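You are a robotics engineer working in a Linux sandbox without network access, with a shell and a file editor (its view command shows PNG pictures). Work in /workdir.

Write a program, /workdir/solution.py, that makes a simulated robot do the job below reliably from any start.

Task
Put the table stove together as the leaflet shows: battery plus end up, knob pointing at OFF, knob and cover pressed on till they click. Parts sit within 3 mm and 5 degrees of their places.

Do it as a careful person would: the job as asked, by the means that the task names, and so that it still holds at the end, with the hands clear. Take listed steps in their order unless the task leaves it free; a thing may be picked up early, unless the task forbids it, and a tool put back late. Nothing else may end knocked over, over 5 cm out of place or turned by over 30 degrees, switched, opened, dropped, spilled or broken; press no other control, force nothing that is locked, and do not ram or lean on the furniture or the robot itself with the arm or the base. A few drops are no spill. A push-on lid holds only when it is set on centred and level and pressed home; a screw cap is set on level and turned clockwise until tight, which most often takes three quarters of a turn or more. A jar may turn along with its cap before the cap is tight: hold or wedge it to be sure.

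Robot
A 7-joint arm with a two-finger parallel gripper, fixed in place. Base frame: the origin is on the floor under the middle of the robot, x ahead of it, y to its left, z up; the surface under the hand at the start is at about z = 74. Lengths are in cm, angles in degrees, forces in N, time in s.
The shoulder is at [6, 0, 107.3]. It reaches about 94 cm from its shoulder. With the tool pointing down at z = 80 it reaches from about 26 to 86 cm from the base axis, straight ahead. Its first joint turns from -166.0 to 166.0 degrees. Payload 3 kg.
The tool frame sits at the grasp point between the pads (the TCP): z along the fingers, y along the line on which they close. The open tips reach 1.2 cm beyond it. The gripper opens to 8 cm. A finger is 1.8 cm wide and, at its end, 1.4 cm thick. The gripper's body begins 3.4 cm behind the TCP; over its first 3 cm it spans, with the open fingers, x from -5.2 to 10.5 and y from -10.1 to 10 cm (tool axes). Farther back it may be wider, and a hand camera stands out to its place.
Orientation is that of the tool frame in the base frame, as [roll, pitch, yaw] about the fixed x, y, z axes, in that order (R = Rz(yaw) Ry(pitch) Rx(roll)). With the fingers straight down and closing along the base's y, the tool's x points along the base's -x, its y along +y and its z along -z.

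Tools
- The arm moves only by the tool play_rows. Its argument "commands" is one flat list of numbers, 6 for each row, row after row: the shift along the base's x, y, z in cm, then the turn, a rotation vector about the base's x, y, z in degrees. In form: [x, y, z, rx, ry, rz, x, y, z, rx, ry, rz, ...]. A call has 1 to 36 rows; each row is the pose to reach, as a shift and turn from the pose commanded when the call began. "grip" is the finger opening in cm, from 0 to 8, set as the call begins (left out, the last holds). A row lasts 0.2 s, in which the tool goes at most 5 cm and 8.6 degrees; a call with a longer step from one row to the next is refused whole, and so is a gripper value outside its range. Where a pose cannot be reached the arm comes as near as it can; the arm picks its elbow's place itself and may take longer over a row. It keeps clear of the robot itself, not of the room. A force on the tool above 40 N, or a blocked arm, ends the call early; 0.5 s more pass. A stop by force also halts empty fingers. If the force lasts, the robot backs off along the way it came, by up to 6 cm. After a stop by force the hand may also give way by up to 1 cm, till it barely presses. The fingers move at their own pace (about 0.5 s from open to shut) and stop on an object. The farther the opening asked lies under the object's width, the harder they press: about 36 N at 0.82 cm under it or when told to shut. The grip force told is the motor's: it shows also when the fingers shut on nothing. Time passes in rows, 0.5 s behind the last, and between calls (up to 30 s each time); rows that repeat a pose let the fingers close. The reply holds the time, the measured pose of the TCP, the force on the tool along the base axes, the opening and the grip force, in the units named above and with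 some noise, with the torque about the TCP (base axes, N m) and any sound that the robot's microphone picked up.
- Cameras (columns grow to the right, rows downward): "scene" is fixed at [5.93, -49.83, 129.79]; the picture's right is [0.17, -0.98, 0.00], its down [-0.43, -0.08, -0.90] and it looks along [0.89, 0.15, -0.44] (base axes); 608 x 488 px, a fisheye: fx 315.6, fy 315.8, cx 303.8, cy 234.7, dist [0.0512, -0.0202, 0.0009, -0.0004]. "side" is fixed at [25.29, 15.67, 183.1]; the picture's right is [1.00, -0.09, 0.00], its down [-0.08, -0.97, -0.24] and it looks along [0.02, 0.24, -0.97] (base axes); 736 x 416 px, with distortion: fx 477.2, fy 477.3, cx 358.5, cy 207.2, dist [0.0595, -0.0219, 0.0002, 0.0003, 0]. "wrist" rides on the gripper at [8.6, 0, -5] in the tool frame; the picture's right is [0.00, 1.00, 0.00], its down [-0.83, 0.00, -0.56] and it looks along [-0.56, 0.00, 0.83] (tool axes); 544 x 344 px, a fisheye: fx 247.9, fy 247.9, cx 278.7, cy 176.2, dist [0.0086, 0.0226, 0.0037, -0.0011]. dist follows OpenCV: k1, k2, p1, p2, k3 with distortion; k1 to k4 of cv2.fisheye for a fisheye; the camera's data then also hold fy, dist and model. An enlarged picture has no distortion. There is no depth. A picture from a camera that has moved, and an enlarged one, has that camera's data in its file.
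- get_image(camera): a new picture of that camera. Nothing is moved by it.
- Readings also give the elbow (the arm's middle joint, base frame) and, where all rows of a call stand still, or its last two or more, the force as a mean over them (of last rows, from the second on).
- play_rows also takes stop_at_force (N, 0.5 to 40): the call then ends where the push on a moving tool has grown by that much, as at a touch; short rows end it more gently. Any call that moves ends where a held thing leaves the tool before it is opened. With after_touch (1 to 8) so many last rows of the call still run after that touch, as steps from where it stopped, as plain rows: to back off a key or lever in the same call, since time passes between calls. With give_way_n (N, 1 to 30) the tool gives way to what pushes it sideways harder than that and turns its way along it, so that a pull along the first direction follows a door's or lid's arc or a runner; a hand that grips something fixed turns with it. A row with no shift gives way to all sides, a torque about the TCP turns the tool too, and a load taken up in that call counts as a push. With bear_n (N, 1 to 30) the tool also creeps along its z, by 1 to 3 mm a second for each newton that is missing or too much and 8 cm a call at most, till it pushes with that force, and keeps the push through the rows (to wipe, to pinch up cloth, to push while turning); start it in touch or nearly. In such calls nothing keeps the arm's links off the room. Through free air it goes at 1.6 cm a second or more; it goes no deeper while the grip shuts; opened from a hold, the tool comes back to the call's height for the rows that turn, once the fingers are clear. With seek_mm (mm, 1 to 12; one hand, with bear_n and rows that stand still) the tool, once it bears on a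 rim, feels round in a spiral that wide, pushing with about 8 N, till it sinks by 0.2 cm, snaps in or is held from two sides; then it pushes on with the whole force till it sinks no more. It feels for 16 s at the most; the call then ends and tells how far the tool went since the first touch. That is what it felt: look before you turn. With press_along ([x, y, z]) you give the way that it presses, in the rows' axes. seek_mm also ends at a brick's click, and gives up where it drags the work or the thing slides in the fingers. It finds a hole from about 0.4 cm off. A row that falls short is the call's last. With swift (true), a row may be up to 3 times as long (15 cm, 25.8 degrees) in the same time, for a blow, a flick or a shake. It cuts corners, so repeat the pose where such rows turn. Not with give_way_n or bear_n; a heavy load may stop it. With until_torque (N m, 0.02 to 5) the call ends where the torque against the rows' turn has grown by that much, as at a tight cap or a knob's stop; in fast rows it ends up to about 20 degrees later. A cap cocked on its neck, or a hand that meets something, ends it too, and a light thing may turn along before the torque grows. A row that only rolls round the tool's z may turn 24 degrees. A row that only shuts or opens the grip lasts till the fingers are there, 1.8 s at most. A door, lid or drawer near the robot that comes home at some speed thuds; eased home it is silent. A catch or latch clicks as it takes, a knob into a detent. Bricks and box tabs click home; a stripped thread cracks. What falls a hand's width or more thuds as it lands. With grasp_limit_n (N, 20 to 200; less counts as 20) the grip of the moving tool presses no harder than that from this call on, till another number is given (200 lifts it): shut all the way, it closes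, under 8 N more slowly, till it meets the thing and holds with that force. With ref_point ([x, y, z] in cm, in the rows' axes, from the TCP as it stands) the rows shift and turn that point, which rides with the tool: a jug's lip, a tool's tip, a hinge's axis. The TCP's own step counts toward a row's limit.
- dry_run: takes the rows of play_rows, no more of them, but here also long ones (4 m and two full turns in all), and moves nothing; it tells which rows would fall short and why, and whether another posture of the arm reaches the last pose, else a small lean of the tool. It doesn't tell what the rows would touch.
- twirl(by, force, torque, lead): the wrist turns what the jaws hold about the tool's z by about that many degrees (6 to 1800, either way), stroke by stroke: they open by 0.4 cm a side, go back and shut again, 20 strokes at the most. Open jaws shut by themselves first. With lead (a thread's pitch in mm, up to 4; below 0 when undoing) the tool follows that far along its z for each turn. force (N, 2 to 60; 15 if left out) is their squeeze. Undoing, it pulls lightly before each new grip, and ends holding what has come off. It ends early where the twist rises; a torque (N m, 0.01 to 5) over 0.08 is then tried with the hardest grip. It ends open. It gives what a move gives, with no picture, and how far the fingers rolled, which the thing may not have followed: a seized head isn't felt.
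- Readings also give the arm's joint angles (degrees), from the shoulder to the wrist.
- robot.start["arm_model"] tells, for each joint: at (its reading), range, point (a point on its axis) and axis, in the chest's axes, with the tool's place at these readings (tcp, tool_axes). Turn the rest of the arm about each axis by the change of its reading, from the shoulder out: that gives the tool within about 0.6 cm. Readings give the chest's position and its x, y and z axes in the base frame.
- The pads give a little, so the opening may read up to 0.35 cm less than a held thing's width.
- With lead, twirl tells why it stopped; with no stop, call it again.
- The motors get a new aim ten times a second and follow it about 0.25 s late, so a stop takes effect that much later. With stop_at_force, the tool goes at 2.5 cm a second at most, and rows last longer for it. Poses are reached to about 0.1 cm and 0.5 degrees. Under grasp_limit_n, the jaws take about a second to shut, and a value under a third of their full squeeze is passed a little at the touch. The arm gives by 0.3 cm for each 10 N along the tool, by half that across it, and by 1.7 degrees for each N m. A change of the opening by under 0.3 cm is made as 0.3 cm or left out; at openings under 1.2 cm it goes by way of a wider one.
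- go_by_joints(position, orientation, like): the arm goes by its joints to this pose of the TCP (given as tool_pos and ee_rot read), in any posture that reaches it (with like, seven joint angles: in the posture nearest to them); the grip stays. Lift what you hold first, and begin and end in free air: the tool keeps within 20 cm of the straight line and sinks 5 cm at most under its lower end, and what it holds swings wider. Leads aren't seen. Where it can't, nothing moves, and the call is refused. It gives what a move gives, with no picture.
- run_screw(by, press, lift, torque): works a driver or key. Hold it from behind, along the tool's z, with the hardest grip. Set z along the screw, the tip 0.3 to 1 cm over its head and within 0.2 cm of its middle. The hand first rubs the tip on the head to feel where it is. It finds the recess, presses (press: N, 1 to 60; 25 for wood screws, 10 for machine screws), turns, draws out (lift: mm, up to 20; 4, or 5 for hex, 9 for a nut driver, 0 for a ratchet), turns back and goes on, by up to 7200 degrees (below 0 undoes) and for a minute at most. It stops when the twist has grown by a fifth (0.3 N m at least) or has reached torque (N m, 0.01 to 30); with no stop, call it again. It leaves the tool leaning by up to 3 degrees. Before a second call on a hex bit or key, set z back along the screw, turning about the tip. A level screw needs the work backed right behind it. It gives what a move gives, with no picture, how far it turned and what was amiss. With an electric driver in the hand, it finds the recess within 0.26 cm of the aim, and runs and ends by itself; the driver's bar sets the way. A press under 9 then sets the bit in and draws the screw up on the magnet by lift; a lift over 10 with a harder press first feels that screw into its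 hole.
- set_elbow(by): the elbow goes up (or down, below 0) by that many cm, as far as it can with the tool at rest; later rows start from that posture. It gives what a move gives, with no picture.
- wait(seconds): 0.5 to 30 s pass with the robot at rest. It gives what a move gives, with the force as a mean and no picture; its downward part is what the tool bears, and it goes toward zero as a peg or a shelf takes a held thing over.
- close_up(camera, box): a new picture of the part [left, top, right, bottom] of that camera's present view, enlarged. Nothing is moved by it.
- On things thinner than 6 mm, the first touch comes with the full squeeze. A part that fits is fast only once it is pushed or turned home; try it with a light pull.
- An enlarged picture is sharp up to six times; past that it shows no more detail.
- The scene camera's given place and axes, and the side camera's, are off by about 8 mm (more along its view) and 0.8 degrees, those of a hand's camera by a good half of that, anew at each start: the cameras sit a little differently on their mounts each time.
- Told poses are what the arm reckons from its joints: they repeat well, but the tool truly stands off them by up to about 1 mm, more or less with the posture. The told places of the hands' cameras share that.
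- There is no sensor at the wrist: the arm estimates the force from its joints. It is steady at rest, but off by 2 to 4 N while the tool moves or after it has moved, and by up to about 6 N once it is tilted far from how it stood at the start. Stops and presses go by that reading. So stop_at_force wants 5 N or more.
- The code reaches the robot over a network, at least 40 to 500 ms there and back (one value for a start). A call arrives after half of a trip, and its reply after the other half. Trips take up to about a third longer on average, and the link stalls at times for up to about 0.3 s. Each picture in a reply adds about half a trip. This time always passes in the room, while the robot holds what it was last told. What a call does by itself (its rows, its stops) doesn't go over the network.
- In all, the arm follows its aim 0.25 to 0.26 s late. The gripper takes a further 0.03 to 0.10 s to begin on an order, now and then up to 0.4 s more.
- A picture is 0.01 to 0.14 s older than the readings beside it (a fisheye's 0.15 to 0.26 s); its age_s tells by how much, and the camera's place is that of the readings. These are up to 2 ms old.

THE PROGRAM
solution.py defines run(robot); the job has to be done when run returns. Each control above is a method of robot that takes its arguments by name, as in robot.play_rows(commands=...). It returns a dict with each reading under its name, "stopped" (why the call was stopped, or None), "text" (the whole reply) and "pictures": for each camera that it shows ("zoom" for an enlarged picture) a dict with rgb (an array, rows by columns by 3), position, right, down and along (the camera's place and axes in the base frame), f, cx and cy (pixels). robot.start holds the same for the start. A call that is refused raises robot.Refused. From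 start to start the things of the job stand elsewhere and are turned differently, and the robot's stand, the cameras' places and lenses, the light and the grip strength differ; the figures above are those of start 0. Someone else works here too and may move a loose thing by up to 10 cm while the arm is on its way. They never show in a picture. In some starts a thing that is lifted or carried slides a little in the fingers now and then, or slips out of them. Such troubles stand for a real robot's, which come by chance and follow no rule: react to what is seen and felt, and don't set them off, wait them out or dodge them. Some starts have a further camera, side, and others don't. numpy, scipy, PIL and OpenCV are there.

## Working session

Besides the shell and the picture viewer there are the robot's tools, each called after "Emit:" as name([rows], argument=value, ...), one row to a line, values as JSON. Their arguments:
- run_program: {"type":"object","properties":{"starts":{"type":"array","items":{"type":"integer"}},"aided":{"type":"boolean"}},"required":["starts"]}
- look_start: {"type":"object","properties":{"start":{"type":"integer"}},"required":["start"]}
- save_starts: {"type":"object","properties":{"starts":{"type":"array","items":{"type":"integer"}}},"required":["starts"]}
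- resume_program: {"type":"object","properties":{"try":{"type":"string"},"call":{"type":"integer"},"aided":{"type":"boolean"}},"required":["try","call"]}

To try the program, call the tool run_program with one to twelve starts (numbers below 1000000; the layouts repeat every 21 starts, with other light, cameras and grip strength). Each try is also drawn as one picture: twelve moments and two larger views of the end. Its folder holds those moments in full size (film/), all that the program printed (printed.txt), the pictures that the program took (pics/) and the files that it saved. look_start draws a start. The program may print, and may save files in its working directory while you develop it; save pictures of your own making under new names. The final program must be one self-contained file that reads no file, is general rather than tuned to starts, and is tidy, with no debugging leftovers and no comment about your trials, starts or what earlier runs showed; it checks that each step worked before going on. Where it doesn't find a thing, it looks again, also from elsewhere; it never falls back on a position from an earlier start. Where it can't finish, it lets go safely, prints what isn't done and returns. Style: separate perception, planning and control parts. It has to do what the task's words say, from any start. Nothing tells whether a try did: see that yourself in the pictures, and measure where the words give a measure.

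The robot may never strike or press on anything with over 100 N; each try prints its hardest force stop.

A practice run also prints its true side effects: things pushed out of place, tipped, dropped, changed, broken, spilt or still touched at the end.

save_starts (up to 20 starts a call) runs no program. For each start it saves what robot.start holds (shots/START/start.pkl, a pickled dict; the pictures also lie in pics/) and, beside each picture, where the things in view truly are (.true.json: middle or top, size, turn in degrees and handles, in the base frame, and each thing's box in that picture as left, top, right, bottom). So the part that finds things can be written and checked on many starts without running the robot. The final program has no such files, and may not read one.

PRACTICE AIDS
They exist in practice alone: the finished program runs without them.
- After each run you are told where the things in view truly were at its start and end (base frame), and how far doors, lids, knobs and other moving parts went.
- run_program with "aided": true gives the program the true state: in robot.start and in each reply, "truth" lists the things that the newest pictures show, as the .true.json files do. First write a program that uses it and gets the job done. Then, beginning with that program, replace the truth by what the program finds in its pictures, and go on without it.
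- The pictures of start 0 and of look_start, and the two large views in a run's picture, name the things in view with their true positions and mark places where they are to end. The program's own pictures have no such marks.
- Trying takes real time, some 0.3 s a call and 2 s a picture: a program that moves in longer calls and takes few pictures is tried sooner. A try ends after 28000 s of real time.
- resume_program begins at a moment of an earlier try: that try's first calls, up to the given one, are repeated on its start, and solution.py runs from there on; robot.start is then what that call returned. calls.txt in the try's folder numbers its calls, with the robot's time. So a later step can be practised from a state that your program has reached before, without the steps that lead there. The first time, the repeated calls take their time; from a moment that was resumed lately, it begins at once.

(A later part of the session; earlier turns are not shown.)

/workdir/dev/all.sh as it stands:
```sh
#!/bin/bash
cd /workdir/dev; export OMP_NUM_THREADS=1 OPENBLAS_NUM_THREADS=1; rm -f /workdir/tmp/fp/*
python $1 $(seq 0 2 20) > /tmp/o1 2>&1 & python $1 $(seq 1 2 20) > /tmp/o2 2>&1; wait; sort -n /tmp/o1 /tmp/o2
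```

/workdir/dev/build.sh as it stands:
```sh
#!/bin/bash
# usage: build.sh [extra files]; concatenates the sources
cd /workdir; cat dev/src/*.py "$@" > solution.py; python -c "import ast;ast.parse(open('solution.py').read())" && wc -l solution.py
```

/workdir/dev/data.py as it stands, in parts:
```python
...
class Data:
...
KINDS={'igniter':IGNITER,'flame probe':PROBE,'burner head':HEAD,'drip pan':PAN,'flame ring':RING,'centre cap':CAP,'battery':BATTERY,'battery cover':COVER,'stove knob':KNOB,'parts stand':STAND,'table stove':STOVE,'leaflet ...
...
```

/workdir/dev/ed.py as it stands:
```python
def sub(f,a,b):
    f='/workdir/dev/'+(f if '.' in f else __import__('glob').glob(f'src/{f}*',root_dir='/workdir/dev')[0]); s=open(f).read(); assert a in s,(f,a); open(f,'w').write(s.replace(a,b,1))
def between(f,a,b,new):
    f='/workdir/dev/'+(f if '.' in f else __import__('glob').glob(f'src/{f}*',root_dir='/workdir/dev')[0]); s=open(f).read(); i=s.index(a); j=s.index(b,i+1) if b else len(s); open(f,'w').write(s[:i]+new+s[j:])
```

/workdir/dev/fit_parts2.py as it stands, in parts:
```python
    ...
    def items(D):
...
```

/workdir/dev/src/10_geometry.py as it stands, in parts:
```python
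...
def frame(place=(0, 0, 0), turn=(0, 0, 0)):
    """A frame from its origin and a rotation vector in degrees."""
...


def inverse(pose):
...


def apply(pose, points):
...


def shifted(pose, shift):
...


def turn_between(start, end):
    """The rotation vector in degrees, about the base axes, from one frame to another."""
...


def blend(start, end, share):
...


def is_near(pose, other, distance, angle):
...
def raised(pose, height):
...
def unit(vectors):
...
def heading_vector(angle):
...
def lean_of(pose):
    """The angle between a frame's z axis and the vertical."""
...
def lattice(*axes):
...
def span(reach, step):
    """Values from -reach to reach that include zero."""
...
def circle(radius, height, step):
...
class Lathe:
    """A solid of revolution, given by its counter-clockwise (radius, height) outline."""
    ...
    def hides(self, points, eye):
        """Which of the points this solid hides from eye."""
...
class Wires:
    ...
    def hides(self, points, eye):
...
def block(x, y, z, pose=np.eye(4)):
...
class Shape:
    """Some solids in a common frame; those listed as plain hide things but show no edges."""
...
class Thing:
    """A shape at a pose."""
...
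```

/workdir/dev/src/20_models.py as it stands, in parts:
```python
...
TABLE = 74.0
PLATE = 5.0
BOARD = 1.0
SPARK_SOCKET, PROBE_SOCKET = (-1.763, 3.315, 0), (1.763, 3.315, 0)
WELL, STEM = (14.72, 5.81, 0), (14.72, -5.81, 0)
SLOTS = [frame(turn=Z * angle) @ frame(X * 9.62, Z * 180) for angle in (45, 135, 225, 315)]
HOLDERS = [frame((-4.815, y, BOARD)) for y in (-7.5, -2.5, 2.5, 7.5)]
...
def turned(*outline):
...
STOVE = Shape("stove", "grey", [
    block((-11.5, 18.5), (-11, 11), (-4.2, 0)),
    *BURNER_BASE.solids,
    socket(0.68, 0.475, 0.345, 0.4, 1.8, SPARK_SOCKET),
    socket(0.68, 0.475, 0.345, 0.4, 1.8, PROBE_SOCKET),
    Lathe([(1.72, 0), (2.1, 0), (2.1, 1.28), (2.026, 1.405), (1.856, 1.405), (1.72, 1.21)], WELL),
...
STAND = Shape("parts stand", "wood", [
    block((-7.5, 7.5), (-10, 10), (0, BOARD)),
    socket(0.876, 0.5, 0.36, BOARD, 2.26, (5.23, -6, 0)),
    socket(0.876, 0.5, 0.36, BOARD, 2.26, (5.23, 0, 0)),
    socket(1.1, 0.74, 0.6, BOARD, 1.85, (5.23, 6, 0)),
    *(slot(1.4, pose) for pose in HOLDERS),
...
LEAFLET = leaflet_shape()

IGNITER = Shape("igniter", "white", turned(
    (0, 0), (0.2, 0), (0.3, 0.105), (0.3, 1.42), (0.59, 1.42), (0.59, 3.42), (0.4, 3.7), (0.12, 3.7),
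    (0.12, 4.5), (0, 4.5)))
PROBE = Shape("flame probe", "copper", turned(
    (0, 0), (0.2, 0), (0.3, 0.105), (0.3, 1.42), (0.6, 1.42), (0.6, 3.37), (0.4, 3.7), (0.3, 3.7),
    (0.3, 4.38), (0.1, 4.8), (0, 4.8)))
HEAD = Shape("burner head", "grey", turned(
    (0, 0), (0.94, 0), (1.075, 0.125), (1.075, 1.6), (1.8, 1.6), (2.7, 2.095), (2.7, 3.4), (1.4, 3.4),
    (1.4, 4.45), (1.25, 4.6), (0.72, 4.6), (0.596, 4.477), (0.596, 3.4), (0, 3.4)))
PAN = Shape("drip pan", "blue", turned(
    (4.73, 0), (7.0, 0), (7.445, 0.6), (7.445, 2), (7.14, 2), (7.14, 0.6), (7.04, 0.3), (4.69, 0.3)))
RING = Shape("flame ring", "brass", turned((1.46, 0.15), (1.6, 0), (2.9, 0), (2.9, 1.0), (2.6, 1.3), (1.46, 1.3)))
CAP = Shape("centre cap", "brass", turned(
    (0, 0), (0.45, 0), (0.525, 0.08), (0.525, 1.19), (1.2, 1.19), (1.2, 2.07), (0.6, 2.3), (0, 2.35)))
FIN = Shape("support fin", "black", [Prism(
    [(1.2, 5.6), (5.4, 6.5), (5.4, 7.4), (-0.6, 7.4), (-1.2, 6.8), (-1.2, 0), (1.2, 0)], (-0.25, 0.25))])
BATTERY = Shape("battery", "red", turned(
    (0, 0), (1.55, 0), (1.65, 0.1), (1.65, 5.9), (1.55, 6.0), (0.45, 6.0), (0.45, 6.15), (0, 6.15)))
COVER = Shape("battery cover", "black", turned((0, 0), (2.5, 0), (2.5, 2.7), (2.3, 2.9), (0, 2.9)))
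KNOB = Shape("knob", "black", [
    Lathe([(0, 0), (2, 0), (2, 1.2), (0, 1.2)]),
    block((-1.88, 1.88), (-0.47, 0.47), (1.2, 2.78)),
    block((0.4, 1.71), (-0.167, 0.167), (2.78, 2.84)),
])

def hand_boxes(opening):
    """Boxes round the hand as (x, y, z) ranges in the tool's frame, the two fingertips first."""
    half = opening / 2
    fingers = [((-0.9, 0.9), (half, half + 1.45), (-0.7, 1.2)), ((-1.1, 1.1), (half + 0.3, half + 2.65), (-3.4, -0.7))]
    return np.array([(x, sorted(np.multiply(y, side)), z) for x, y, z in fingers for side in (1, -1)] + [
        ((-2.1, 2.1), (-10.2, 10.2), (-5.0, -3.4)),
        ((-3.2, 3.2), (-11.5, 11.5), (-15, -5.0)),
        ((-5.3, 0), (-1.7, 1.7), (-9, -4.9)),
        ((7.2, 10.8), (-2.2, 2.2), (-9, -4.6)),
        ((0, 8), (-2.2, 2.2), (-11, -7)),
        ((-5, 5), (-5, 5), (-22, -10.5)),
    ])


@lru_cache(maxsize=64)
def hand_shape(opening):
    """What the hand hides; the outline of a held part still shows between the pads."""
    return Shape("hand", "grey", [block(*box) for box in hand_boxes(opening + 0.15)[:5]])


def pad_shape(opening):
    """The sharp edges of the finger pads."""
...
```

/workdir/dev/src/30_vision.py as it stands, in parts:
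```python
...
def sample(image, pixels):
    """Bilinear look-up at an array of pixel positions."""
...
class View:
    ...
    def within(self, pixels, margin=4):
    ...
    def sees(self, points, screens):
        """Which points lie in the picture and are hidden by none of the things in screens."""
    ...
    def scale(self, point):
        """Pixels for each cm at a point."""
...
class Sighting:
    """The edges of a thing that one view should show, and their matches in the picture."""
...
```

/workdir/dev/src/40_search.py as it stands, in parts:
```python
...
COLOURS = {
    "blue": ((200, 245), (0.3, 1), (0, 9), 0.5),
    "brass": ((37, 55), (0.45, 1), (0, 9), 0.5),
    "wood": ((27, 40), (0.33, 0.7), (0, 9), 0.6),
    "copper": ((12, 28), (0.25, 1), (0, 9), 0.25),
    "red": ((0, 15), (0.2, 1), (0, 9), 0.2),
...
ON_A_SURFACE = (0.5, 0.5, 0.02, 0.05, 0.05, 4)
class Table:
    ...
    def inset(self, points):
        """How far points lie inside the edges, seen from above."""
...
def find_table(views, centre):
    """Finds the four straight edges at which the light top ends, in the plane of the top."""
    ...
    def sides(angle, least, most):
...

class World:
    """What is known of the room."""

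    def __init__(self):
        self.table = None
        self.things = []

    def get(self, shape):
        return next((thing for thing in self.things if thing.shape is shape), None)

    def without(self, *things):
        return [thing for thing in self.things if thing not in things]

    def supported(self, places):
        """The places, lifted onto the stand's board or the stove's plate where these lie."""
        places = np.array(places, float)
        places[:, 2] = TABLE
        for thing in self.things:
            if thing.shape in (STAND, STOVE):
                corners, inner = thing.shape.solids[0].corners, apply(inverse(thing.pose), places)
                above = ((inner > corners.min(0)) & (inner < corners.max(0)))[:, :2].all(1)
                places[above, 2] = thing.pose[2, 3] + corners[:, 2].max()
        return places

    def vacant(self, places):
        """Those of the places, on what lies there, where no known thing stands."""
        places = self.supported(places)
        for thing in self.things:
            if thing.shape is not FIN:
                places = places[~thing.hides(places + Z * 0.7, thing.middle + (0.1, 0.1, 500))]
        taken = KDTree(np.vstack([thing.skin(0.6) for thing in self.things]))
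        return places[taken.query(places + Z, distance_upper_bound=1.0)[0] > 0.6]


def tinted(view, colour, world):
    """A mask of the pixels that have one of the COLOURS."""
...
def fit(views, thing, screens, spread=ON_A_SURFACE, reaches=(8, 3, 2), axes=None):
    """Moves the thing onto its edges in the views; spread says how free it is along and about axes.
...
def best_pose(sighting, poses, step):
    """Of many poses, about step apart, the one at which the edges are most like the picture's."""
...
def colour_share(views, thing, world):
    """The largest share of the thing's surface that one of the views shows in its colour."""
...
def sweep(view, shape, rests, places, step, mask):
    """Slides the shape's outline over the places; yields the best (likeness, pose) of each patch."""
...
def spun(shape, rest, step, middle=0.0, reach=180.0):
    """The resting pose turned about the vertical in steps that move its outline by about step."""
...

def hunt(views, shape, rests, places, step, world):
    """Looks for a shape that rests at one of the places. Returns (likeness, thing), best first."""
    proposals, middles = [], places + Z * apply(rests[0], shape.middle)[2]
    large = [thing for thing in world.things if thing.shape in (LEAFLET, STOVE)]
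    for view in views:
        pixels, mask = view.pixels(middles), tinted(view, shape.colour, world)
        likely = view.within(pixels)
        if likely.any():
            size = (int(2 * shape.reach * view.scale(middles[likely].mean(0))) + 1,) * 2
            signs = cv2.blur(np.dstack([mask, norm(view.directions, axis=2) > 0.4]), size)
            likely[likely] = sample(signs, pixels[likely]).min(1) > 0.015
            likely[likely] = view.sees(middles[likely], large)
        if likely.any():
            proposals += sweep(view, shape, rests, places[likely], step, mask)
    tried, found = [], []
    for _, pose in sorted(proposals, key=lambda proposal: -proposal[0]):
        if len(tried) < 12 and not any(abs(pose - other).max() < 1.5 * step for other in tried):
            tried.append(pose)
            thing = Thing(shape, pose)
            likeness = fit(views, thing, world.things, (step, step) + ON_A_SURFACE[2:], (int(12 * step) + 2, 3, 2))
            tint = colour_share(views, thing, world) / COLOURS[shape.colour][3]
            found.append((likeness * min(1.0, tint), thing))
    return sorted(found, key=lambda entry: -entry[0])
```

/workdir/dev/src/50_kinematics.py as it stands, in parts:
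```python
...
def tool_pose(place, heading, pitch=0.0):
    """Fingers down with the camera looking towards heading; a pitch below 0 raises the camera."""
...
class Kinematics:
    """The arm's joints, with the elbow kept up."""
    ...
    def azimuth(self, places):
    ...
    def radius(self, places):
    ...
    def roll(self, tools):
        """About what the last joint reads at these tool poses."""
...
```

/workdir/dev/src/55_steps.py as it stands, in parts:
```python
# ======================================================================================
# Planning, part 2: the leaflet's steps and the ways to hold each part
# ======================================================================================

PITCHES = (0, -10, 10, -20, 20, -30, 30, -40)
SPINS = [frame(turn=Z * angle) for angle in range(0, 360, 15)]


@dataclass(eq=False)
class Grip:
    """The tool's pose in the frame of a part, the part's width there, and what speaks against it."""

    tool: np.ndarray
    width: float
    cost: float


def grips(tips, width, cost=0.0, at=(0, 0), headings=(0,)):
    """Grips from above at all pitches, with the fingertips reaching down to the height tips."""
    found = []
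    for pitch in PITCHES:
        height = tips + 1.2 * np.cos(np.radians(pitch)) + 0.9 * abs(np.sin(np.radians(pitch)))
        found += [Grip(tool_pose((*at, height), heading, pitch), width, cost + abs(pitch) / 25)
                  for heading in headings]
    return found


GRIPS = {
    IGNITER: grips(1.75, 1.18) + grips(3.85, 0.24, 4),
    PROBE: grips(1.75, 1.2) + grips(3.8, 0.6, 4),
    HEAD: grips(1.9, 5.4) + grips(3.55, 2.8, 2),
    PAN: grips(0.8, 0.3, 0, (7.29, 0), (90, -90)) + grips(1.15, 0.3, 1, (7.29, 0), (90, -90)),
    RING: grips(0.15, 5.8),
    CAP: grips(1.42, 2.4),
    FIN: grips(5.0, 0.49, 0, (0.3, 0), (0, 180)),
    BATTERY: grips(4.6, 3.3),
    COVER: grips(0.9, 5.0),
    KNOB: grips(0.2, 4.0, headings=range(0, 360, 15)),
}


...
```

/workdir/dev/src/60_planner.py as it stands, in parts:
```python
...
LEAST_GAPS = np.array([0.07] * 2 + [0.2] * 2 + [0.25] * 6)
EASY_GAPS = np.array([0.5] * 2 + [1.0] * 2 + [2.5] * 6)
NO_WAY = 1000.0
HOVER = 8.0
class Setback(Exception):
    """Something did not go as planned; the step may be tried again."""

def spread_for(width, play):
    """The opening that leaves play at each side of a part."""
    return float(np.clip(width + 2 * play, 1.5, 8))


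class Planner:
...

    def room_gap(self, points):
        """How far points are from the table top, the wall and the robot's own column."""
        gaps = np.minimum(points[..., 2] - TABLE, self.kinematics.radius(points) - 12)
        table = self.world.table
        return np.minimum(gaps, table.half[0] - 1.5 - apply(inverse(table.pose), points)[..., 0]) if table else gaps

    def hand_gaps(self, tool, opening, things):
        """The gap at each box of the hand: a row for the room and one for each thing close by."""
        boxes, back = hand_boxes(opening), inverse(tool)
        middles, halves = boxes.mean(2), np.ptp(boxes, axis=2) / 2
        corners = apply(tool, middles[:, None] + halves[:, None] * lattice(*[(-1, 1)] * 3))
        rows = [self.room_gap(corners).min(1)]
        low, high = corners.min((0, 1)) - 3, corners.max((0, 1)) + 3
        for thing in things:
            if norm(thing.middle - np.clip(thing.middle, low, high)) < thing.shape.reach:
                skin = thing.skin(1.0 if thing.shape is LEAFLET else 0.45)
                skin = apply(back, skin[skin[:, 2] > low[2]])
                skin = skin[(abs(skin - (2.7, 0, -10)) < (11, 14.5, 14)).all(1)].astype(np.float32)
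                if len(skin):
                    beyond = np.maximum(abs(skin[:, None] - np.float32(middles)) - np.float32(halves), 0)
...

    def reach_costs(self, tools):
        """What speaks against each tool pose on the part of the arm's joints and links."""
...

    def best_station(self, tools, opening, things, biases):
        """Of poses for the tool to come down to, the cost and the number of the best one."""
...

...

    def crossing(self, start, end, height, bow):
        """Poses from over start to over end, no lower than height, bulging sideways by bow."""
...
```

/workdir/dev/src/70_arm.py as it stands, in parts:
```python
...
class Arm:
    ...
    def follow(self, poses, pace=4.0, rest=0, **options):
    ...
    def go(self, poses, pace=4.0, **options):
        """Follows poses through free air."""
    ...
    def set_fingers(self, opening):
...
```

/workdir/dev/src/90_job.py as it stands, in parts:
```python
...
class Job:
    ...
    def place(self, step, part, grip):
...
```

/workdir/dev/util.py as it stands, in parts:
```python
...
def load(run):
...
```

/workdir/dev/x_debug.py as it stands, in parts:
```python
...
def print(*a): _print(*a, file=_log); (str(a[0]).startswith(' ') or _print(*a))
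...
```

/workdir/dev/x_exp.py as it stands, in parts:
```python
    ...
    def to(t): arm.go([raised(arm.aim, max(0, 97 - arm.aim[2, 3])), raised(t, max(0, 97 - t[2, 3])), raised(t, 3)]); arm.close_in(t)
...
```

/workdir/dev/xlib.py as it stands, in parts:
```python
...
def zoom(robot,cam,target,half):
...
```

Emit:
resume_program(try="016_start2", call=199, aided=true)

```text
start 2: the program crashed; ended at 484 s after 75 calls; force stops 0; side effects: cell cover is still touched; picture: runs/019_start2/film.png
truly, at the start (base frame, cm): table stove middle [38.0, 38.0, 77.5], turned -45.0 degrees; igniter middle [48.2, 12.6, 76.2], turned -118.0 degrees; flame probe middle [55.0, 44.0, 76.4], turned -125.0 degrees; burner head middle [14.8, 47.8, 76.3], turned 19.0 degrees; flame ring middle [3.9, 54.4, 74.7], turned 163.0 degrees; centre cap middle [73.7, 13.4, 75.2], turned 55.0 degrees; drip pan middle [24.7, 59.2, 75.0], turned -45.0 degrees; support fin middle [57.4, 26.9, 78.7], turned 44.0 degrees; support fin middle [60.9, 23.3, 78.7], turned 44.0 degrees; support fin middle [64.3, 19.8, 78.7], turned 44.0 degrees; support fin middle [67.8, 16.2, 78.7], turned 44.0 degrees; battery middle [22.0, 73.9, 77.1], turned -98.0 degrees; battery cover middle [54.7, 8.7, 75.4], turned -141.0 degrees; stove knob middle [43.5, 16.1, 75.4], turned -2.0 degrees
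truly, at the end (base frame, cm): table stove middle [38.0, 38.0, 77.5], turned -45.0 degrees; igniter middle [35.8, 43.2, 81.6], turned -117.0 degrees; flame probe middle [38.3, 40.7, 81.8], turned -80.0 degrees; burner head middle [34.6, 39.7, 81.7], turned -26.0 degrees; flame ring middle [-3.2, 61.2, 74.7], turned 160.0 degrees; centre cap middle [34.7, 39.7, 84.8], turned -5.0 degrees; drip pan middle [34.7, 39.6, 80.0], turned -90.0 degrees; support fin middle [34.6, 32.2, 82.7], turned -90.0 degrees; support fin middle [42.1, 39.6, 82.7], turned 0.0 degrees; support fin middle [64.3, 19.8, 78.7], turned 44.0 degrees; support fin middle [67.8, 16.2, 78.7], turned 44.0 degrees; battery middle [22.0, 73.9, 77.1], turned -98.0 degrees; battery cover middle [31.0, -29.1, 117.7], turned 124.0 degrees; stove knob middle [43.5, 16.1, 75.4], turned -2.0 degrees
6.53 [ 0.   0.2 -0.6]
0.7025704784877221 0.6044030151524996 [57.31401222 27.09853934 81.60916477] {'name': 'support fin', 'centre': [57.4, 27.0, 81.7], 'size': [6.6, 0.5, 7.4], 'yaw': 44.0, 'tilt': 1, 'foot_top_z': [78.0, 85.4]}
0.4718639868703626
None [ 0.00745063  0.05890719 -0.05911121]
{'name': 'support fin', 'centre': [34.6, 32.2, 82.7], 'size': [6.6, 0.5, 7.4], 'yaw': -90.0, 'tilt': 0, 'foot_top_z': [79.0, 86.4]}
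6.53 [-0.5  0.2  1.1]
0.6585915964982338 0.05654324617946917 [60.90082187 23.47161142 81.58481597] {'name': 'support fin', 'centre': [61.0, 23.4, 81.7], 'size': [6.6, 0.5, 7.4], 'yaw': 44.0, 'tilt': 0, 'foot_top_z': [78.0, 85.4]}
0.4726380889209193
None [ 0.02098252  0.04417962 -0.02657059]
{'name': 'support fin', 'centre': [42.1, 39.6, 82.7], 'size': [6.6, 0.5, 7.4], 'yaw': 0.0, 'tilt': 0, 'foot_top_z': [79.0, 86.4]}
0 0.09 [ 0.6  0.9 -1.4]
15 -0.06 [0.4 0.1 0.1]
25 -0.05 [-1.2  0.3  1. ]
-25 0.08 [1.8 0.  2.2]
-45 0.09 [-0.2  0.1  0.5]
Traceback (most recent call last):
  File "solution.py", line 1489, in run
    robot.close_up(camera='scene', box=np.round([*(u - 45), *(u + 45)]).tolist())
    ~~~~~~~~~~~~~~^^^^^^^^^^^^^^^^^^^^^^^^^^^^^^^^^^^^^^^^^^^^^^^^^^^^^^^^^^^^^^^
Refused: -91.0 is not a number from 0 to 608
```

```bash
cd /workdir/dev && python - <<'E'
from ed import *
between('x_exp.py','    arm.go([raised(arm.aim, -3)], .4)',None,'''    arm.go([tool_pose((40, -20, 110), -140, -40), tool_pose((45, -10, 100), -60)])
    def show():
        arm.follow([tool_pose((50, -15, 105), 60), tool_pose((50, -15, 118), 80, -88)], rest=4); print(arm.tool[:3, 2])
        j = json.load(open('/workdir/runs/016_start2/pics/000_scene.json')); d = np.array([j['right'], j['down'], j['along']]) @ (arm.tool[:3, 3] - j['position']); u = unit(d[:2]) * np.arccos(unit(d)[2]) * j['f'] + (j['cx'], j['cy'])
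        robot.close_up(camera='scene', box=np.round([*(u - 40), *(u + 40)]).tolist()); arm.follow([tool_pose((50, -15, 105), 60)], rest=3)
    show(); to(tool_pose((54.7, 8.7, 77), 0)); arm.set_fingers(7); to(tool_pose((43.5, 16.1, 75.5), 0)); arm.set_fingers(0); arm.go([raised(arm.aim, 25)]); show()
''')
E
./build.sh dev/x_exp.py
```

```text
1478 solution.py
```

Emit:
resume_program(try="019_start2", call=273)

```text
start 2: the program crashed; ended at 516 s after 11 calls; force stops 0; side effects: stove body is still touched; picture: runs/020_start2/film.png
truly, at the start (base frame, cm): table stove middle [38.0, 38.0, 77.5], turned -45.0 degrees; igniter middle [48.2, 12.6, 76.2], turned -118.0 degrees; flame probe middle [55.0, 44.0, 76.4], turned -125.0 degrees; burner head middle [14.8, 47.8, 76.3], turned 19.0 degrees; flame ring middle [3.9, 54.4, 74.7], turned 163.0 degrees; centre cap middle [73.7, 13.4, 75.2], turned 55.0 degrees; drip pan middle [24.7, 59.2, 75.0], turned -45.0 degrees; support fin middle [57.4, 26.9, 78.7], turned 44.0 degrees; support fin middle [60.9, 23.3, 78.7], turned 44.0 degrees; support fin middle [64.3, 19.8, 78.7], turned 44.0 degrees; support fin middle [67.8, 16.2, 78.7], turned 44.0 degrees; battery middle [22.0, 73.9, 77.1], turned -98.0 degrees; battery cover middle [54.7, 8.7, 75.4], turned -141.0 degrees; stove knob middle [43.5, 16.1, 75.4], turned -2.0 degrees
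truly, at the end (base frame, cm): table stove middle [38.0, 38.0, 77.5], turned -45.0 degrees; flame probe middle [38.3, 40.7, 81.8], turned -80.0 degrees; burner head middle [34.6, 39.7, 81.7], turned -26.0 degrees; flame ring middle [-3.2, 61.2, 74.7], turned 160.0 degrees; centre cap middle [34.7, 39.7, 84.8], turned -5.0 degrees; drip pan middle [34.7, 39.6, 80.0], turned -90.0 degrees; support fin middle [34.6, 32.2, 82.7], turned -90.0 degrees; support fin middle [42.1, 39.6, 82.7], turned 0.0 degrees; support fin middle [64.3, 19.8, 78.7], turned 44.0 degrees; support fin middle [67.8, 16.2, 78.7], turned 44.0 degrees; battery middle [22.0, 73.9, 77.1], turned -98.0 degrees; battery cover middle [54.8, 8.7, 75.4], turned -141.0 degrees; stove knob middle [43.5, 16.1, 75.4], turned -2.0 degrees; parts stand middle [60.7, 19.7, 75.2], turned -46.0 degrees
[-0.17872281 -0.98315414 -0.03828957]
Traceback (most recent call last):
  File "solution.py", line 1478, in run
    show(); to(tool_pose((54.7, 8.7, 77), 0)); arm.set_fingers(7); to(tool_pose((43.5, 16.1, 75.5), 0)); arm.set_fingers(0); arm.go([raised(arm.aim, 25)]); show()
                                                                   ~~^^^^^^^^^^^^^^^^^^^^^^^^^^^^^^^^^^
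  File "solution.py", line 1472, in to
    def to(t): arm.go([raised(arm.aim, max(0, 97 - arm.aim[2, 3])), raised(t, max(0, 97 - t[2, 3])), raised(t, 3)]); arm.close_in(t)
                                                                                                                     ~~~~~~~~~~~~^^^
  File "solution.py", line 1270, in close_in
    self.go([goal], 0.5, stop_at_force=8)
    ~~~~~~~^^^^^^^^^^^^^^^^^^^^^^^^^^^^^^
  File "solution.py", line 1266, in go
    raise Setback(f"the arm did not get through ({stopped or 'it fell short'})")
<run_path>.Setback: the arm did not get through (stopped in row 5: the force on the tool changed by as much as was asked; the commanded pose now lies on the row's line, as far along as the tool got)
```

```bash
cd /workdir && python - <<'E'
import cv2,glob,numpy as np
im=cv2.imread(sorted(glob.glob('runs/020_start2/pics/*zoom.png'))[-1]); cv2.imwrite('tmp/m.png',(255*(im/255)**.5).astype(np.uint8))
E
```

```text
(no output)
```

View /workdir/tmp/m.png

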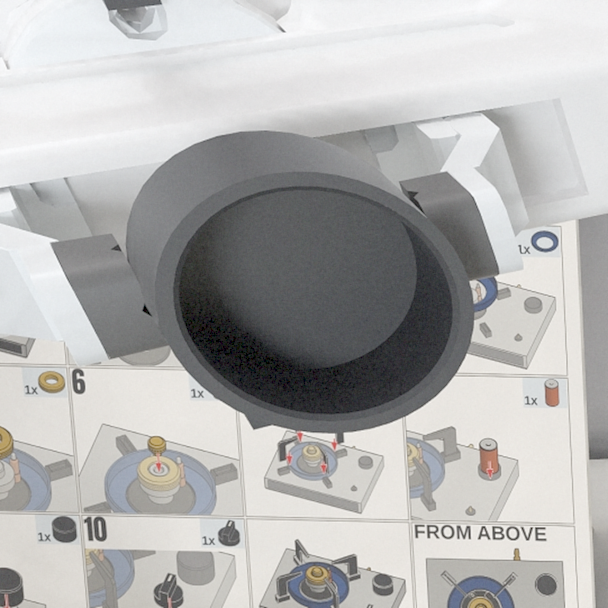

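```bash
cd /workdir/dev && cp -r src /workdir/tmp/src_v1 && python - <<'E'
from ed import *
between('20','IGNITER = ','HEAD = ','''IGNITER = Shape("igniter", "white", turned(
    (0, 0), (0.2, 0), (0.3, 0.105), (0.3, 1.41), (0.6, 1.41), (0.6, 3.35), (0.575, 3.44), (0.4, 3.7),
    (0.12, 3.7), (0.12, 4.5), (0, 4.5)))
PROBE = Shape("flame probe", "copper", turned(
    (0, 0), (0.2, 0), (0.3, 0.105), (0.3, 1.41), (0.6, 1.41), (0.6, 3.35), (0.575, 3.44), (0.4, 3.7),
    (0.3, 3.7), (0.3, 4.38), (0.1, 4.8), (0, 4.8)))
''')
between('20','COVER = ','    block((-1.88','''COVER = Shape("battery cover", "black", turned(
    (2.15, 0.15), (2.29, 0), (2.5, 0), (2.5, 2.7), (2.3, 2.9), (0, 2.9), (0, 2.55), (2.15, 2.55)))
KNOB = Shape("knob", "black", [
    Lathe([(0, 0), (2, 0), (2, 1.2), (0, 1.2)]),
''')
sub('20','''

def hand_boxes''','''
# By how much each part may be tipped about its x axis when it rests on something flat.
LEANS = {
    IGNITER: (0, 90), PROBE: (0, 90), HEAD: (0, 50.5, 90, 140, 180), PAN: (0,), RING: (0, 90, 180),
    CAP: (0, 59, 90, 159, 180), FIN: (90, -90), BATTERY: (0, 90, 180), COVER: (0, 90, 180),
    KNOB: (0, 90, 135, -135, 180),
}


def is_round(shape):
    return all(isinstance(solid, Lathe) for solid in shape.solids)


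def resting(shape, lean):
    """The pose of a tipped shape that lies on the plane z = 0 with its middle over the origin."""
    pose = frame(turn=X * lean) @ frame(-shape.middle)
    return raised(pose, -apply(pose, shape.skin(0.2))[:, 2].min())


def hand_boxes''')

# ---- world and search
between('40','    def supported(self','    def vacant','''    def riders(self, base):
        """The parts that stand on or in the stove or the stand."""
        parts = [thing for thing in self.things if thing.shape in LEANS and thing is not self.held]
        return [part for part in parts if base.shape in (STAND, STOVE) and lies_over(base, part.pose[:3, 3])]

    def move(self, thing, pose):
        """Notes a new pose for a thing, and for the parts that ride on it."""
        change = pose @ inverse(thing.pose)
        for other in [*self.riders(thing), thing]:
            other.pose = change @ other.pose

    def doubt(self, thing):
        if thing not in self.doubtful:
            self.doubtful.append(thing)

    def supported(self, places):
        """The places, lifted onto the stand's board or the stove's plate where these lie."""
        places = np.array(places, float)
        places[:, 2] = TABLE
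        for thing in self.things:
            if thing.shape in (STAND, STOVE):
                places[lies_over(thing, places), 2] = TABLE + (BOARD if thing.shape is STAND else PLATE)
        return places

''')
sub('40','''class World:
    """What is known of the room."""

    def __init__(self):
        self.table = None
        self.things = []
''','''def lies_over(base, points):
    corners, inner = base.shape.solids[0].corners, apply(inverse(base.pose), points)
    return ((inner > corners.min(0)) & (inner < corners.max(0)))[..., :2].all(-1)


class Relief:
    """The height of the tallest of some things within a margin of each place."""

    def __init__(self, things, margin):
        heights = np.full((400, 400), TABLE, np.float32)
        for thing in things:
            skin = thing.skin(0.6)
            np.maximum.at(heights, self.cells(skin), skin[:, 2])
        self.heights = cv2.dilate(heights, cv2.getStructuringElement(cv2.MORPH_ELLIPSE, (2 * margin + 1,) * 2))

    @staticmethod
    def cells(points):
        return tuple(np.clip(np.rint(points[:, :2]).astype(int) + 200, 0, 399).T)

    def at(self, points):
        return self.heights[self.cells(points)]


class World:
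    """What is known of the room: the things, which of them have to be found anew, and which is held."""

    def __init__(self):
        self.table = None
        self.things = []
        self.doubtful = []
        self.held = None
''')
between('40','def hunt(',None,'''def fresh_tint(view, colour, world):
    """A mask of a colour that is fainter where known things account for it."""
    known = np.zeros(view.bytes.shape[:2], np.uint8)
    for thing in world.things:
        if thing.shape.colour == colour and thing.shape in LEANS:
            skin = thing.skin(0.3)
            for pixel in view.pixels(skin[view.sees(skin, [])]):
                cv2.circle(known, np.rint(pixel).astype(int).tolist(), int(0.2 * view.scale(thing.middle)) + 1, 1, -1)
    return tinted(view, colour, world) * np.float32(1 - 0.7 * known)


def propose(view, shape, rests, places, step, world):
    """Yields (likeness, pose) for the most promising of the resting poses at the places."""
    middles = places + Z * apply(rests[0], shape.middle)[2]
    pixels, mask = view.pixels(middles), fresh_tint(view, shape.colour, world)
    likely = view.within(pixels)
    if likely.any():
        size = (int(2 * shape.reach * view.scale(middles[likely].mean(0))) + 1,) * 2
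        signs = cv2.blur(np.dstack([mask, norm(view.directions, axis=2) > 0.4]), size)
        likely[likely] = sample(signs, pixels[likely]).min(1) > 0.015
        likely[likely] = view.sees(middles[likely], [t for t in world.things if t.shape in (LEAFLET, STOVE)])
    if likely.any():
        yield from sweep(view, shape, rests, places[likely], step, mask)


def credit(views, thing, world, likeness):
    """A thing's likeness, less what it lacks in colour; nothing if a known thing is in its place."""
    skin = thing.skin(0.45) if thing.shape in LEANS else None
    for other in world.without(thing) if thing.shape in LEANS else ():
        if other.shape in LEANS and norm(other.middle - thing.middle) < 1.5:
            if np.median(KDTree(other.skin(0.3)).query(skin)[0]) < 0.25:
                return 0.0
    return likeness * min(1.0, colour_share(views, thing, world) / COLOURS[thing.shape.colour][3])


def best_first(entries):
    return sorted(entries, key=lambda entry: -entry[0])


def hunt(views, shape, rests, places, step, world, tries=12):
    """Looks for a shape that rests at one of the places. Returns (credit, thing), best first."""
    tried, found = [], []
    for _, pose in best_first(entry for view in views for entry in propose(view, shape, rests, places, step, world)):
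        if len(tried) < tries and not any(abs(pose - other).max() < 1.5 * step for other in tried):
            tried.append(pose)
            thing, first = Thing(shape, pose), int(step * max(12, min(v.scale(pose[:3, 3]) for v in views))) + 2
            likeness = fit(views, thing, world.things, (step, step) + ON_A_SURFACE[2:], (first, 3, 2))
            found.append((credit(views, thing, world, likeness), thing))
    return best_first(found)


def settle(views, shape, pose, world):
    """Fits a part freely to views from several sides. Returns (credit, thing)."""
    thing = Thing(shape, pose)
    for reach in (0.5, 0.2):
        first = int(reach * min(view.scale(thing.middle) for view in views)) + 2
        likeness = fit(views, thing, world.things, [reach] * 3 + [20 * reach] * 3, (first, first // 2 + 1, 2),
                       frame(thing.middle))
    sunk = TABLE - thing.skin(0.45)[:, 2].min()
    thing.pose = raised(thing.pose, max(sunk, 0))
    return credit(views, thing, world, likeness) * (sunk < 0.4), thing


def attitudes(shape, count=120):
    """Groups of poses, centred on the origin, that together point a shape in every direction."""
    leans = np.degrees(np.arccos(np.linspace(1, -1, count)))
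    tips = [frame(turn=heading_vector(137.5 * i) * lean) @ frame(-shape.middle) for i, lean in enumerate(leans)]
    spins = [0] if is_round(shape) else range(0, 360, 12)
    return [[frame(turn=Z * spin) @ tip for tip in tips[first:first + 12] for spin in spins]
            for first in range(0, count, 12)]


def hunt_leaning(views, shape, places, world):
    """Like hunt, for a part that may lie at any angle and on other things."""
    step, found = shape.reach / 11, []
    places = places[np.unique(np.floor(places[:, :2] / step), axis=0, return_index=True)[1]]
    places = world.supported(places) + Z * (1 + shape.reach / 4)
    proposals = [(*entry, view) for view in views for rests in attitudes(shape)
                 for entry in propose(view, shape, rests, places, step, world)]
    for _, pose, view in best_first(proposals)[:20]:
        thing = Thing(shape, pose)
        ray = unit(thing.middle - view.eye)
        other = min(views, key=lambda other: unit(thing.middle - other.eye) @ ray)
        sighting = Sighting(other, thing, [])
        if len(sighting.points):
            pose = best_pose(sighting, np.array([shifted(pose, ray * way) for way in span(6, step / 2)]), step)
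        found.append(settle(views, shape, pose, world))
    return found


def plus_end_checked(views, battery, world):
    """The battery's pose, reversed if the red of its jacket reaches the end taken for plus."""
    def redness(height):
        points = apply(battery.pose, circle(1.66, height, 0.2)[0])
        return np.concatenate([[0.0]] + [
            sample(tinted(view, "red", world), view.pixels(points[view.sees(points, [battery, *world.things])]))
            for view in views]).mean()

    return battery.pose @ frame(Z * 6.0, X * 180) if redness(5.2) > redness(0.8) + 0.1 else battery.pose


def find_part(views, shape, places, guesses, world):
    """Looks for a part that may have fallen, near the guessed poses or at one of the places."""
    step, flat = 0.25, []
    for lean in LEANS[shape]:
        rest = resting(shape, lean)
        rests = [rest] if is_round(shape) and lean % 180 == 0 else spun(shape, rest, 1.5 * step)
        flat += hunt(views, shape, rests, world.supported(places), step, world, 5)
    flat = best_first(flat)
    free = [settle(views, shape, pose, world) for pose in [*guesses, *(thing.pose for _, thing in flat[:3])]]
    if max([entry[0] for entry in flat + free], default=0) < 0.62 and len(views) < 5:
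        free += hunt_leaning(views, shape, places, world)
    found = best_first(flat + [(0.9 * worth, thing) for worth, thing in free])
    for _, thing in found[:3] if shape is BATTERY else ():
        thing.pose = plus_end_checked(views, thing, world)
    return found


''')

open('src/55_steps.py','w').write('''# ======================================================================================
# Planning, part 2: the leaflet's steps and the ways to hold each part
# ======================================================================================


@dataclass(eq=False)
class Step:
    """A part and its seat in the stove's frame, which it enters depth above its end."""

    shape: Shape
    seat: np.ndarray
    depth: float
    pressed: bool = False
    clicks: bool = False


STEPS = [
    Step(IGNITER, raised(frame(SPARK_SOCKET), 0.4), 1.4),
    Step(PROBE, raised(frame(PROBE_SOCKET), 0.4), 1.4),
    Step(HEAD, frame(Z * 0.4), 1.6),
    Step(PAN, frame(), 0.4),
    Step(RING, frame(Z * 3.8), 1.2),
    Step(CAP, frame(Z * 3.8), 1.2),
    *(Step(FIN, pose, 1.58) for pose in SLOTS),
    Step(BATTERY, raised(frame(WELL), -3.8), 5.2, pressed=True),
    Step(COVER, frame(WELL), 1.4, pressed=True, clicks=True),
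    Step(KNOB, raised(frame(STEM, Z * 90), 0.2), 1.1, pressed=True, clicks=True),
]


@dataclass(eq=False)
class Grip:
    """The tool's pose in the frame of a part, the part's width there, and what speaks against it."""

    tool: np.ndarray
    width: float
    cost: float
    shallow: bool = False


def grips(tips, width, cost=0.0, at=(0, 0), headings=(0,)):
    """Grips from above at several pitches, with the fingertips reaching down to the height tips."""
    found = []
    for pitch in range(-40, 31, 10):
        height = tips + 1.2 * np.cos(np.radians(pitch)) + 0.9 * abs(np.sin(np.radians(pitch)))
        found += [Grip(tool_pose((*at, height), heading, pitch), width, cost + abs(pitch) / 25)
                  for heading in headings]
    return found


GRIPS = {
    IGNITER: grips(1.75, 1.2) + grips(3.85, 0.24, 4),
    PROBE: grips(1.75, 1.2) + grips(3.8, 0.6, 4),
    HEAD: grips(1.9, 5.4) + grips(3.55, 2.8, 2),
    PAN: grips(0.8, 0.3, 0, (7.29, 0), (90, -90)) + grips(1.15, 0.3, 1, (7.29, 0), (90, -90)),
    RING: grips(0.25, 5.8),
    CAP: grips(1.42, 2.4),
    FIN: grips(5.55, 6.6, 0, (2.1, 0), (90, -90)) + grips(5.0, 0.5, 8, (0.3, 0), (0, 180)),
    BATTERY: grips(4.6, 3.3),
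    COVER: grips(0.9, 5.0),
    KNOB: grips(0.25, 4.0, headings=range(0, 360, 15)),
}

# Where a fallen part can be pinched: a point, the closing line (None: any diameter), width and cost.
PINCHES = {
    IGNITER: [(Z * 2.4, None, 1.2, 0), (Z * 2.9, None, 1.2, 0.3)],
    PROBE: [(Z * 2.4, None, 1.2, 0), (Z * 2.9, None, 1.2, 0.3)],
    HEAD: [(Z * 2.75, None, 5.4, 0), (Z * 4.1, None, 2.8, 2), (Z * 0.7, None, 2.15, 2)],
    PAN: [],
    RING: [(Z * 0.55, None, 5.8, 0)],
    CAP: [(Z * 1.65, None, 2.4, 0), (Z * 0.5, None, 1.05, 2)],
    FIN: [((0, 0, 4.4), X, 2.4, 0), ((2.1, 0, 6.65), X, 6.6, 1.5), ((0, 0, 2.5), X, 2.4, 1), ((3, 0, 6.7), Z, 1.4, 3),
          ((0, 0, 6.5), Y, 0.5, 4), ((4.3, 0, 6.9), Y, 0.5, 4), ((0, 0, 3.5), Y, 0.5, 4), ((0, 0, 0.9), Y, 0.5, 4)],
    BATTERY: [(Z * 4.0, None, 3.3, 0), (Z * 5.0, None, 3.3, 0.5), (Z * 2.5, None, 3.3, 0), (Z * 1.2, None, 3.3, 0.5)],
    COVER: [(Z * 1.8, None, 5.0, 0)],
    KNOB: [(Z * 0.65, None, 4.0, 0), (Z * 2.1, Y, 0.94, 2)],
}
PAD = lattice(np.linspace(-0.9, 0.9, 37), [0], np.linspace(-0.6, 1.2, 37))
SPINS = [frame(turn=Z * angle) for angle in range(0, 360, 15)]


def equivalents(shape, pose):
    """The poses in which a part looks as it does in this one."""
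    return np.array([pose @ spin for spin in SPINS] if is_round(shape) else [pose])


def way_out(tool):
    """The steepest direction in which open fingers can leave a part."""
    return unit(Z - tool[..., :3, 1] * tool[..., 2:3, 1])


def grips_for(part):
    """The usual grips, and for a part that is not upright those that suit the way it lies."""
    found = list(GRIPS[part.shape])
    for point, line, width, cost in PINCHES[part.shape] if lean_of(part.pose) > 12 else ():
        line = unit(np.cross(part.pose[:3, 2] + X * 1e-6, Z)) if line is None else part.pose[:3, :3] @ line
        up = unit(Z - line * line[2])
        for side, pitch, depth in lattice((1, -1), range(-60, 46, 5), (1.2, 0.8, 0.48, 0.16)) if up[2] > 0.7 else ():
            tool = np.eye(4)
            tool[:3, :3] = np.column_stack([np.cross(up, line * side), line * side, -up])
            tool = tool @ frame(turn=-Y * pitch)
            pad = apply(tool, PAD)
            spot = pad[abs(pad @ up - (pad @ up).min() - depth) < 0.06].mean(0)
            tool = inverse(part.pose) @ shifted(tool, apply(part.pose, point) - spot)
            found.append(Grip(tool, width, cost + 0.4 / depth + (pitch / 45) ** 2, depth < 0.3))
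    return found


def offset_from(part, seat):
    """How far a part's foot or middle is from where it would be on its seat, and how far it is turned."""
    pose = inverse(seat) @ part.pose
    distance = max(norm(apply(pose, point) - point) for point in (np.zeros(3), part.shape.middle))
    return distance, lean_of(pose) if is_round(part.shape) else norm(turn_between(np.eye(4), pose))


''')

between('60','    def best_station','    def crossing','''    def best_station(self, tools, opening, things, biases=0.0, bound=NO_WAY):
        """Of poses for the tool to come down to, the cost and the number of the best one under bound."""
        costs = 8 * abs(tools[:, 2, 1]) + abs(self.kinematics.roll(tools) + 20) / 400 + biases
        for other in self.shunned:
            costs += [2.0 * is_near(tool, other, 3, 20) for tool in tools]
        costs[(tools[:, 2, 2] > -0.2) | (abs(tools[:, 2, 1]) > 0.72)] = NO_WAY
        costs[(self.room_gaps(tools, opening) < LEAST_GAPS).any(1)] = NO_WAY
        hovers, some, best = tools.copy(), costs < bound, (bound, None)
        hovers[:, :3, 3] += way_out(tools) * HOVER
        if some.any():
            costs[some] += self.reach_costs(np.concatenate([tools[some], hovers[some]])).reshape(2, -1).max(0)
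        for number in np.argsort(costs):
            crowding = 0.0
            for share in (0, 0.25, 0.55, 1):
                if costs[number] + crowding < best[0]:
                    gaps = self.hand_gaps(blend(tools[number], hovers[number], share), opening, things)
                    squeeze = (np.maximum(1 - gaps / EASY_GAPS, 0) ** 3).max(1).sum() * 3
                    crowding = max(crowding, squeeze if (gaps >= LEAST_GAPS).all() else NO_WAY)
            if costs[number] + crowding < best[0]:
                best = costs[number] + crowding, number
        return best

    def seating(self, part, grip, step, bound=NO_WAY):
        """The cost of bringing a held part to its seat, and how to (None if there is no way under bound)."""
        seat, others = self.world.get(STOVE).pose @ step.seat, self.world.without(part)
        poses, best = equivalents(part.shape, seat), (bound, None)
        for short, play in lattice((0, 0.35, 0.7, 1.6, 2.6), (0.45, 0.2)):
            extra, opening = 6 * short / step.depth + 2 * (play < 0.3), spread_for(grip.width, play)
            if short <= max(step.depth - 0.45, 0) and extra < best[0]:
                cost, number = self.best_station(raised(poses @ grip.tool, short + 0.1), opening, others, extra, best[0])
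                if number is not None:
                    best = cost, Landing(poses[number], opening, short)
        return best

    def parking(self, part, grip, place, bound=NO_WAY):
        """Like seating, for setting a part down at a place on the table, as upright as may be."""
        held, leans = inverse(grip.tool), abs(np.array(LEANS[part.shape]))
        tools, biases = [], []
        for rest in np.unique(leans):
            trials = [tool_pose((0, 0, 0), self.kinematics.azimuth(place), pitch) for pitch in range(-75, 50)]
            misses = np.array([abs(lean_of(tool @ held) - rest) for tool in trials])
            for number in np.flatnonzero((misses < 13) & (np.rint(misses) % 4 == 0) | (misses == misses.min())):
                skin = apply(trials[number] @ held, part.shape.skin(0.3))
                tool = shifted(trials[number], -np.append(skin.mean(0)[:2], skin[:, 2].min()))
                tools += [shifted(spin @ tool, place) for spin in SPINS[::2]]
                biases += [rest / 8 + misses[number] / 2] * len(SPINS[::2])
        opening = spread_for(grip.width, 0.9)
        cost, number = self.best_station(raised(np.array(tools), 0.1), opening, self.world.without(part),
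                                         np.array(biases), bound)
        return cost, None if number is None else Landing(tools[number] @ held, opening, on_seat=False)

    def free_place(self, part):
        """A place on the table with much room round it, well within reach and not far from the part."""
        places = self.world.table.places(2.0, 8)
        taken = KDTree(np.vstack([thing.skin(1.0)[:, :2] for thing in self.world.without(part)]))
        worth = np.minimum(taken.query(places[:, :2])[0], 17) + np.minimum(self.world.table.inset(places), 14)
        worth -= np.maximum(abs(self.kinematics.radius(places) - 52) - 10, 0) / 2
        return places[(worth - norm(places - part.middle, axis=1) / 25).argmax()]

    def landing(self, part, grip, step):
        """Where to take a held part: to its seat, or else to the table for a better grip."""
        landing = self.seating(part, grip, step)[1] or self.parking(part, grip, self.free_place(part))[1]
        if not landing:
            raise Setback(f"there is no room to set the {part.shape.name} down")
        return landing

    def grasp(self, part, step):
        """The grip, the part's matching pose and the opening that serve best to bring it on its way."""
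        poses, options = equivalents(part.shape, part.pose), []
        for grip in grips_for(part):
            best = NO_WAY, None
            for play, extra in ((0.9, 0), (0.4, 1), (0.2, 3)):
                opening = spread_for(grip.width, play)
                cost, number = self.best_station(poses @ grip.tool, opening, self.world.things, extra + grip.cost, best[0])
                if number is not None:
                    best = cost, (grip, poses[number], opening)
            options.append(best)
        for plan, goal in ((self.seating, step), (self.parking, self.free_place(part))):
            best = NO_WAY, None
            for cost, option in sorted(options, key=lambda entry: entry[0]):
                if cost < best[0]:
                    more, landing = plan(part, option[0], goal, best[0] - cost)
                    best = (cost + more, option) if landing else best
            if best[1]:
                return best[1]
        raise Setback(f"there is no room to take the {part.shape.name}")

    def view_point(self, points, distance, mount, earlier):
        """A tool pose from which the camera sees the points, from another side than the earlier views."""
        target, tools, biases = points.mean(0), [], []
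        things = self.world.without(self.world.held)
        for extra, swing, pitch in lattice((0, 8, 16), span(160, 20), (-25, -10, 10, 25)):
            tool = tool_pose((0, 0, 0), self.kinematics.azimuth(target) + swing, pitch)
            tools.append(shifted(tool, target - apply(tool @ mount, Z * (distance + extra))))
            apart = min([norm((tool @ mount)[:3, 2] - unit(target - view.eye)) for view in earlier], default=1)
            biases.append(extra / 8 + abs(swing) / 90 + abs(pitch + 10) / 30 + 10 * max(0.55 - apart, 0))
        costs, best = self.reach_costs(np.array(tools)) + biases, (NO_WAY, None)
        for number in np.argsort(costs):
            if costs[number] < best[0] and self.hand_gaps(tools[number], 8, things).min() > 2.5:
                eye = (tools[number] @ mount)[:3, 3]
                cost = costs[number] + 6 * np.any([thing.hides(points, eye) for thing in things], axis=0).mean()
                best = (cost, tools[number]) if cost < best[0] else best
        if best[1] is None:
            raise Setback("there is no place to look from")
        return best[1]

    def way(self, start, end, opening):
        """Tool poses up from start and across to end, or to above end where things close by are tall.

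        The way stays over everything that someone might have pushed into it, and a carried part
        keeps over the bare table as far as it can.
        """
        load = self.world.held
        things = self.world.without(load)
        carried = apply(inverse(start), load.skin(1.0)) if load else np.array([Z * 1.5])
        obstacles = KDTree(np.vstack([thing.skin(1.0) for thing in things]))
        around, under = Relief([thing for thing in things if thing.shape is not LEAFLET], 12), Relief(things, 3)
        hang = max(pose[2, 3] - apply(pose, carried)[:, 2].min() for pose in (start, end))
        aside = unit(np.cross(Z, (end - start)[:3, 3])) * min(norm((end - start)[:2, 3]) / 25, 1)
        options = []
        for bow in (0, 8, -8, 16, -16):
            path = self.crossing(start, end, TABLE, bow * aside)[:, :3, 3]
            risk = (under.at(path) > TABLE).sum() + np.maximum(1 - self.world.table.inset(path) / 12, 0).sum() * 4
            for lift in (2, 4, 6.5, 10, 15, 21, 28):
                cost = lift + abs(bow) / 6 + (risk if load else 0)
                options.append((cost, max(around.at(path).max(), TABLE + 4) + lift + hang, bow))
        for _, height, bow in sorted(options):
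            tools = self.crossing(start, end, height, bow * aside)
            if (obstacles.query(np.vstack([apply(tool, carried) for tool in tools]))[0].min() > 1.5
                    and all(self.hand_gaps(tool, opening, things).min() > 1.5 for tool in tools)
                    and self.reach_costs(tools).max() < NO_WAY):
                return tools
        raise Setback("there is no clear way")

''')
between('60','def spread_for','    def room_gap(','''@dataclass
class Landing:
    """The pose that a held part is to take; the fingers open to opening when it is short of that."""

    pose: np.ndarray
    opening: float
    short: float = 0.0
    on_seat: bool = True


def spread_for(width, play):
    """The opening that leaves play at each side of a part."""
    return float(np.clip(width + 2 * play, 1.5, 8))


class Planner:
    def __init__(self, kinematics, world):
        self.kinematics, self.world = kinematics, world
        self.shunned = []

''')
between('60','    def hand_gaps','        for thing in things:','''    def room_gaps(self, tools, opening):
        """For each tool pose the gap between each box of the hand and the room."""
        corners = np.einsum("tij,bcj->tbci", tools[:, :3, :3], hand_corners(opening))
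        return self.room_gap(corners + tools[:, None, None, :3, 3]).min(2)

    def hand_gaps(self, tool, opening, things):
        """The gap at each box of the hand: a row for the room and one for each thing close by."""
        boxes, back = hand_boxes(opening), inverse(tool)
        middles, halves = boxes.mean(2), np.ptp(boxes, axis=2) / 2
        corners = apply(tool, hand_corners(opening))
        rows = [self.room_gap(corners).min(1)]
        low, high = corners.min((0, 1)) - 3, corners.max((0, 1)) + 3
''')
sub('20','''@lru_cache(maxsize=64)
def hand_shape''','''@lru_cache(maxsize=64)
def hand_corners(opening):
    return np.array([lattice(*box) for box in hand_boxes(opening)])


@lru_cache(maxsize=64)
def hand_shape''')
sub('20','def hand_boxes','@lru_cache(maxsize=64)\ndef hand_boxes')
E
cat > t_plan.py <<'E'
from data import *
def world_of(D):
    W=World(); W.table=find_table(D.views('wide'),np.array([6.,0,0]))
    W.things=[Thing(k,D.pose(n)) for n,k in KINDS.items()]; W.things+=[Thing(FIN,W.get(STAND).pose@h) for h in HOLDERS]
    return W,Planner(Kinematics(D.start),W)
def pitch(T): return np.degrees(np.arctan2(-T[2,0],-T[2,2]))
if __name__=='__main__':
  for i in map(int,sys.argv[1:]):
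    D=Data(i); W,P=world_of(D); used=[]; o=f'{i:2d}'; t0=time.time(); at=tool_pose(P.kinematics.place(P.kinematics.azimuth(W.get(STOVE).middle),36,112),0)
    for st in STEPS:
        part=next(t for t in W.things if t.shape is st.shape and t not in used); used.append(part)
        try:
            g,part.pose,op=P.grasp(part,st); T=part.pose@g.tool; w1=P.way(at,raised(T,HOVER),op); L=P.landing(part,g,st); W.held=part; part.pose=raised(part.pose,3)
            w=P.way(raised(T,3),raised(L.pose@g.tool,st.depth+2.5),g.width); at=raised(L.pose@g.tool,8)
            if g.cost>.9 or op-g.width<1.3 or L.short>(.7 if st.shape is BATTERY else 0) or not L.on_seat or w[-1][2,3]>98 or w1[-1][2,3]>96: o+=f' {st.shape.name.split()[-1]}(c{g.cost:.1f} p{pitch(T):.0f} play{(op-g.width)/2:.1f} s{L.short} {"" if L.on_seat else "PARK"} h{w1[-1][2,3]:.0f}/{w[-1][2,3]:.0f})'
        except Setback as e: o+=f' !!{st.shape.name}: {e}'
        part.pose=W.get(STOVE).pose@st.seat; W.held=None
    print(o,f'{time.time()-t0:.0f}s',flush=True)
E
./all.sh t_plan.py
```

```text
 0 14s
 1 ring(c1.2 p-30 play0.9 s0.0  h88/88) 13s
 2 16s
 3 !!centre cap: there is no room to take the centre cap 15s
 4 13s
 5 probe(c4.8 p20 play0.9 s0.0  h87/91) 15s
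 6 14s
 7 15s
 8 knob(c1.2 p-30 play0.9 s0.0  h90/90) 15s
 9 probe(c4.0 p-0 play0.9 s0.0  h88/91) 16s
10 16s
11 14s
12 14s
13 probe(c4.8 p-20 play0.5 s0.0  h88/91) 16s
14 14s
15 14s
16 !!igniter: there is no room to take the igniter 15s
17 16s
18 17s
19 battery(c1.6 p-40 play0.9 s0.7  h90/94) 17s
20 16s
```

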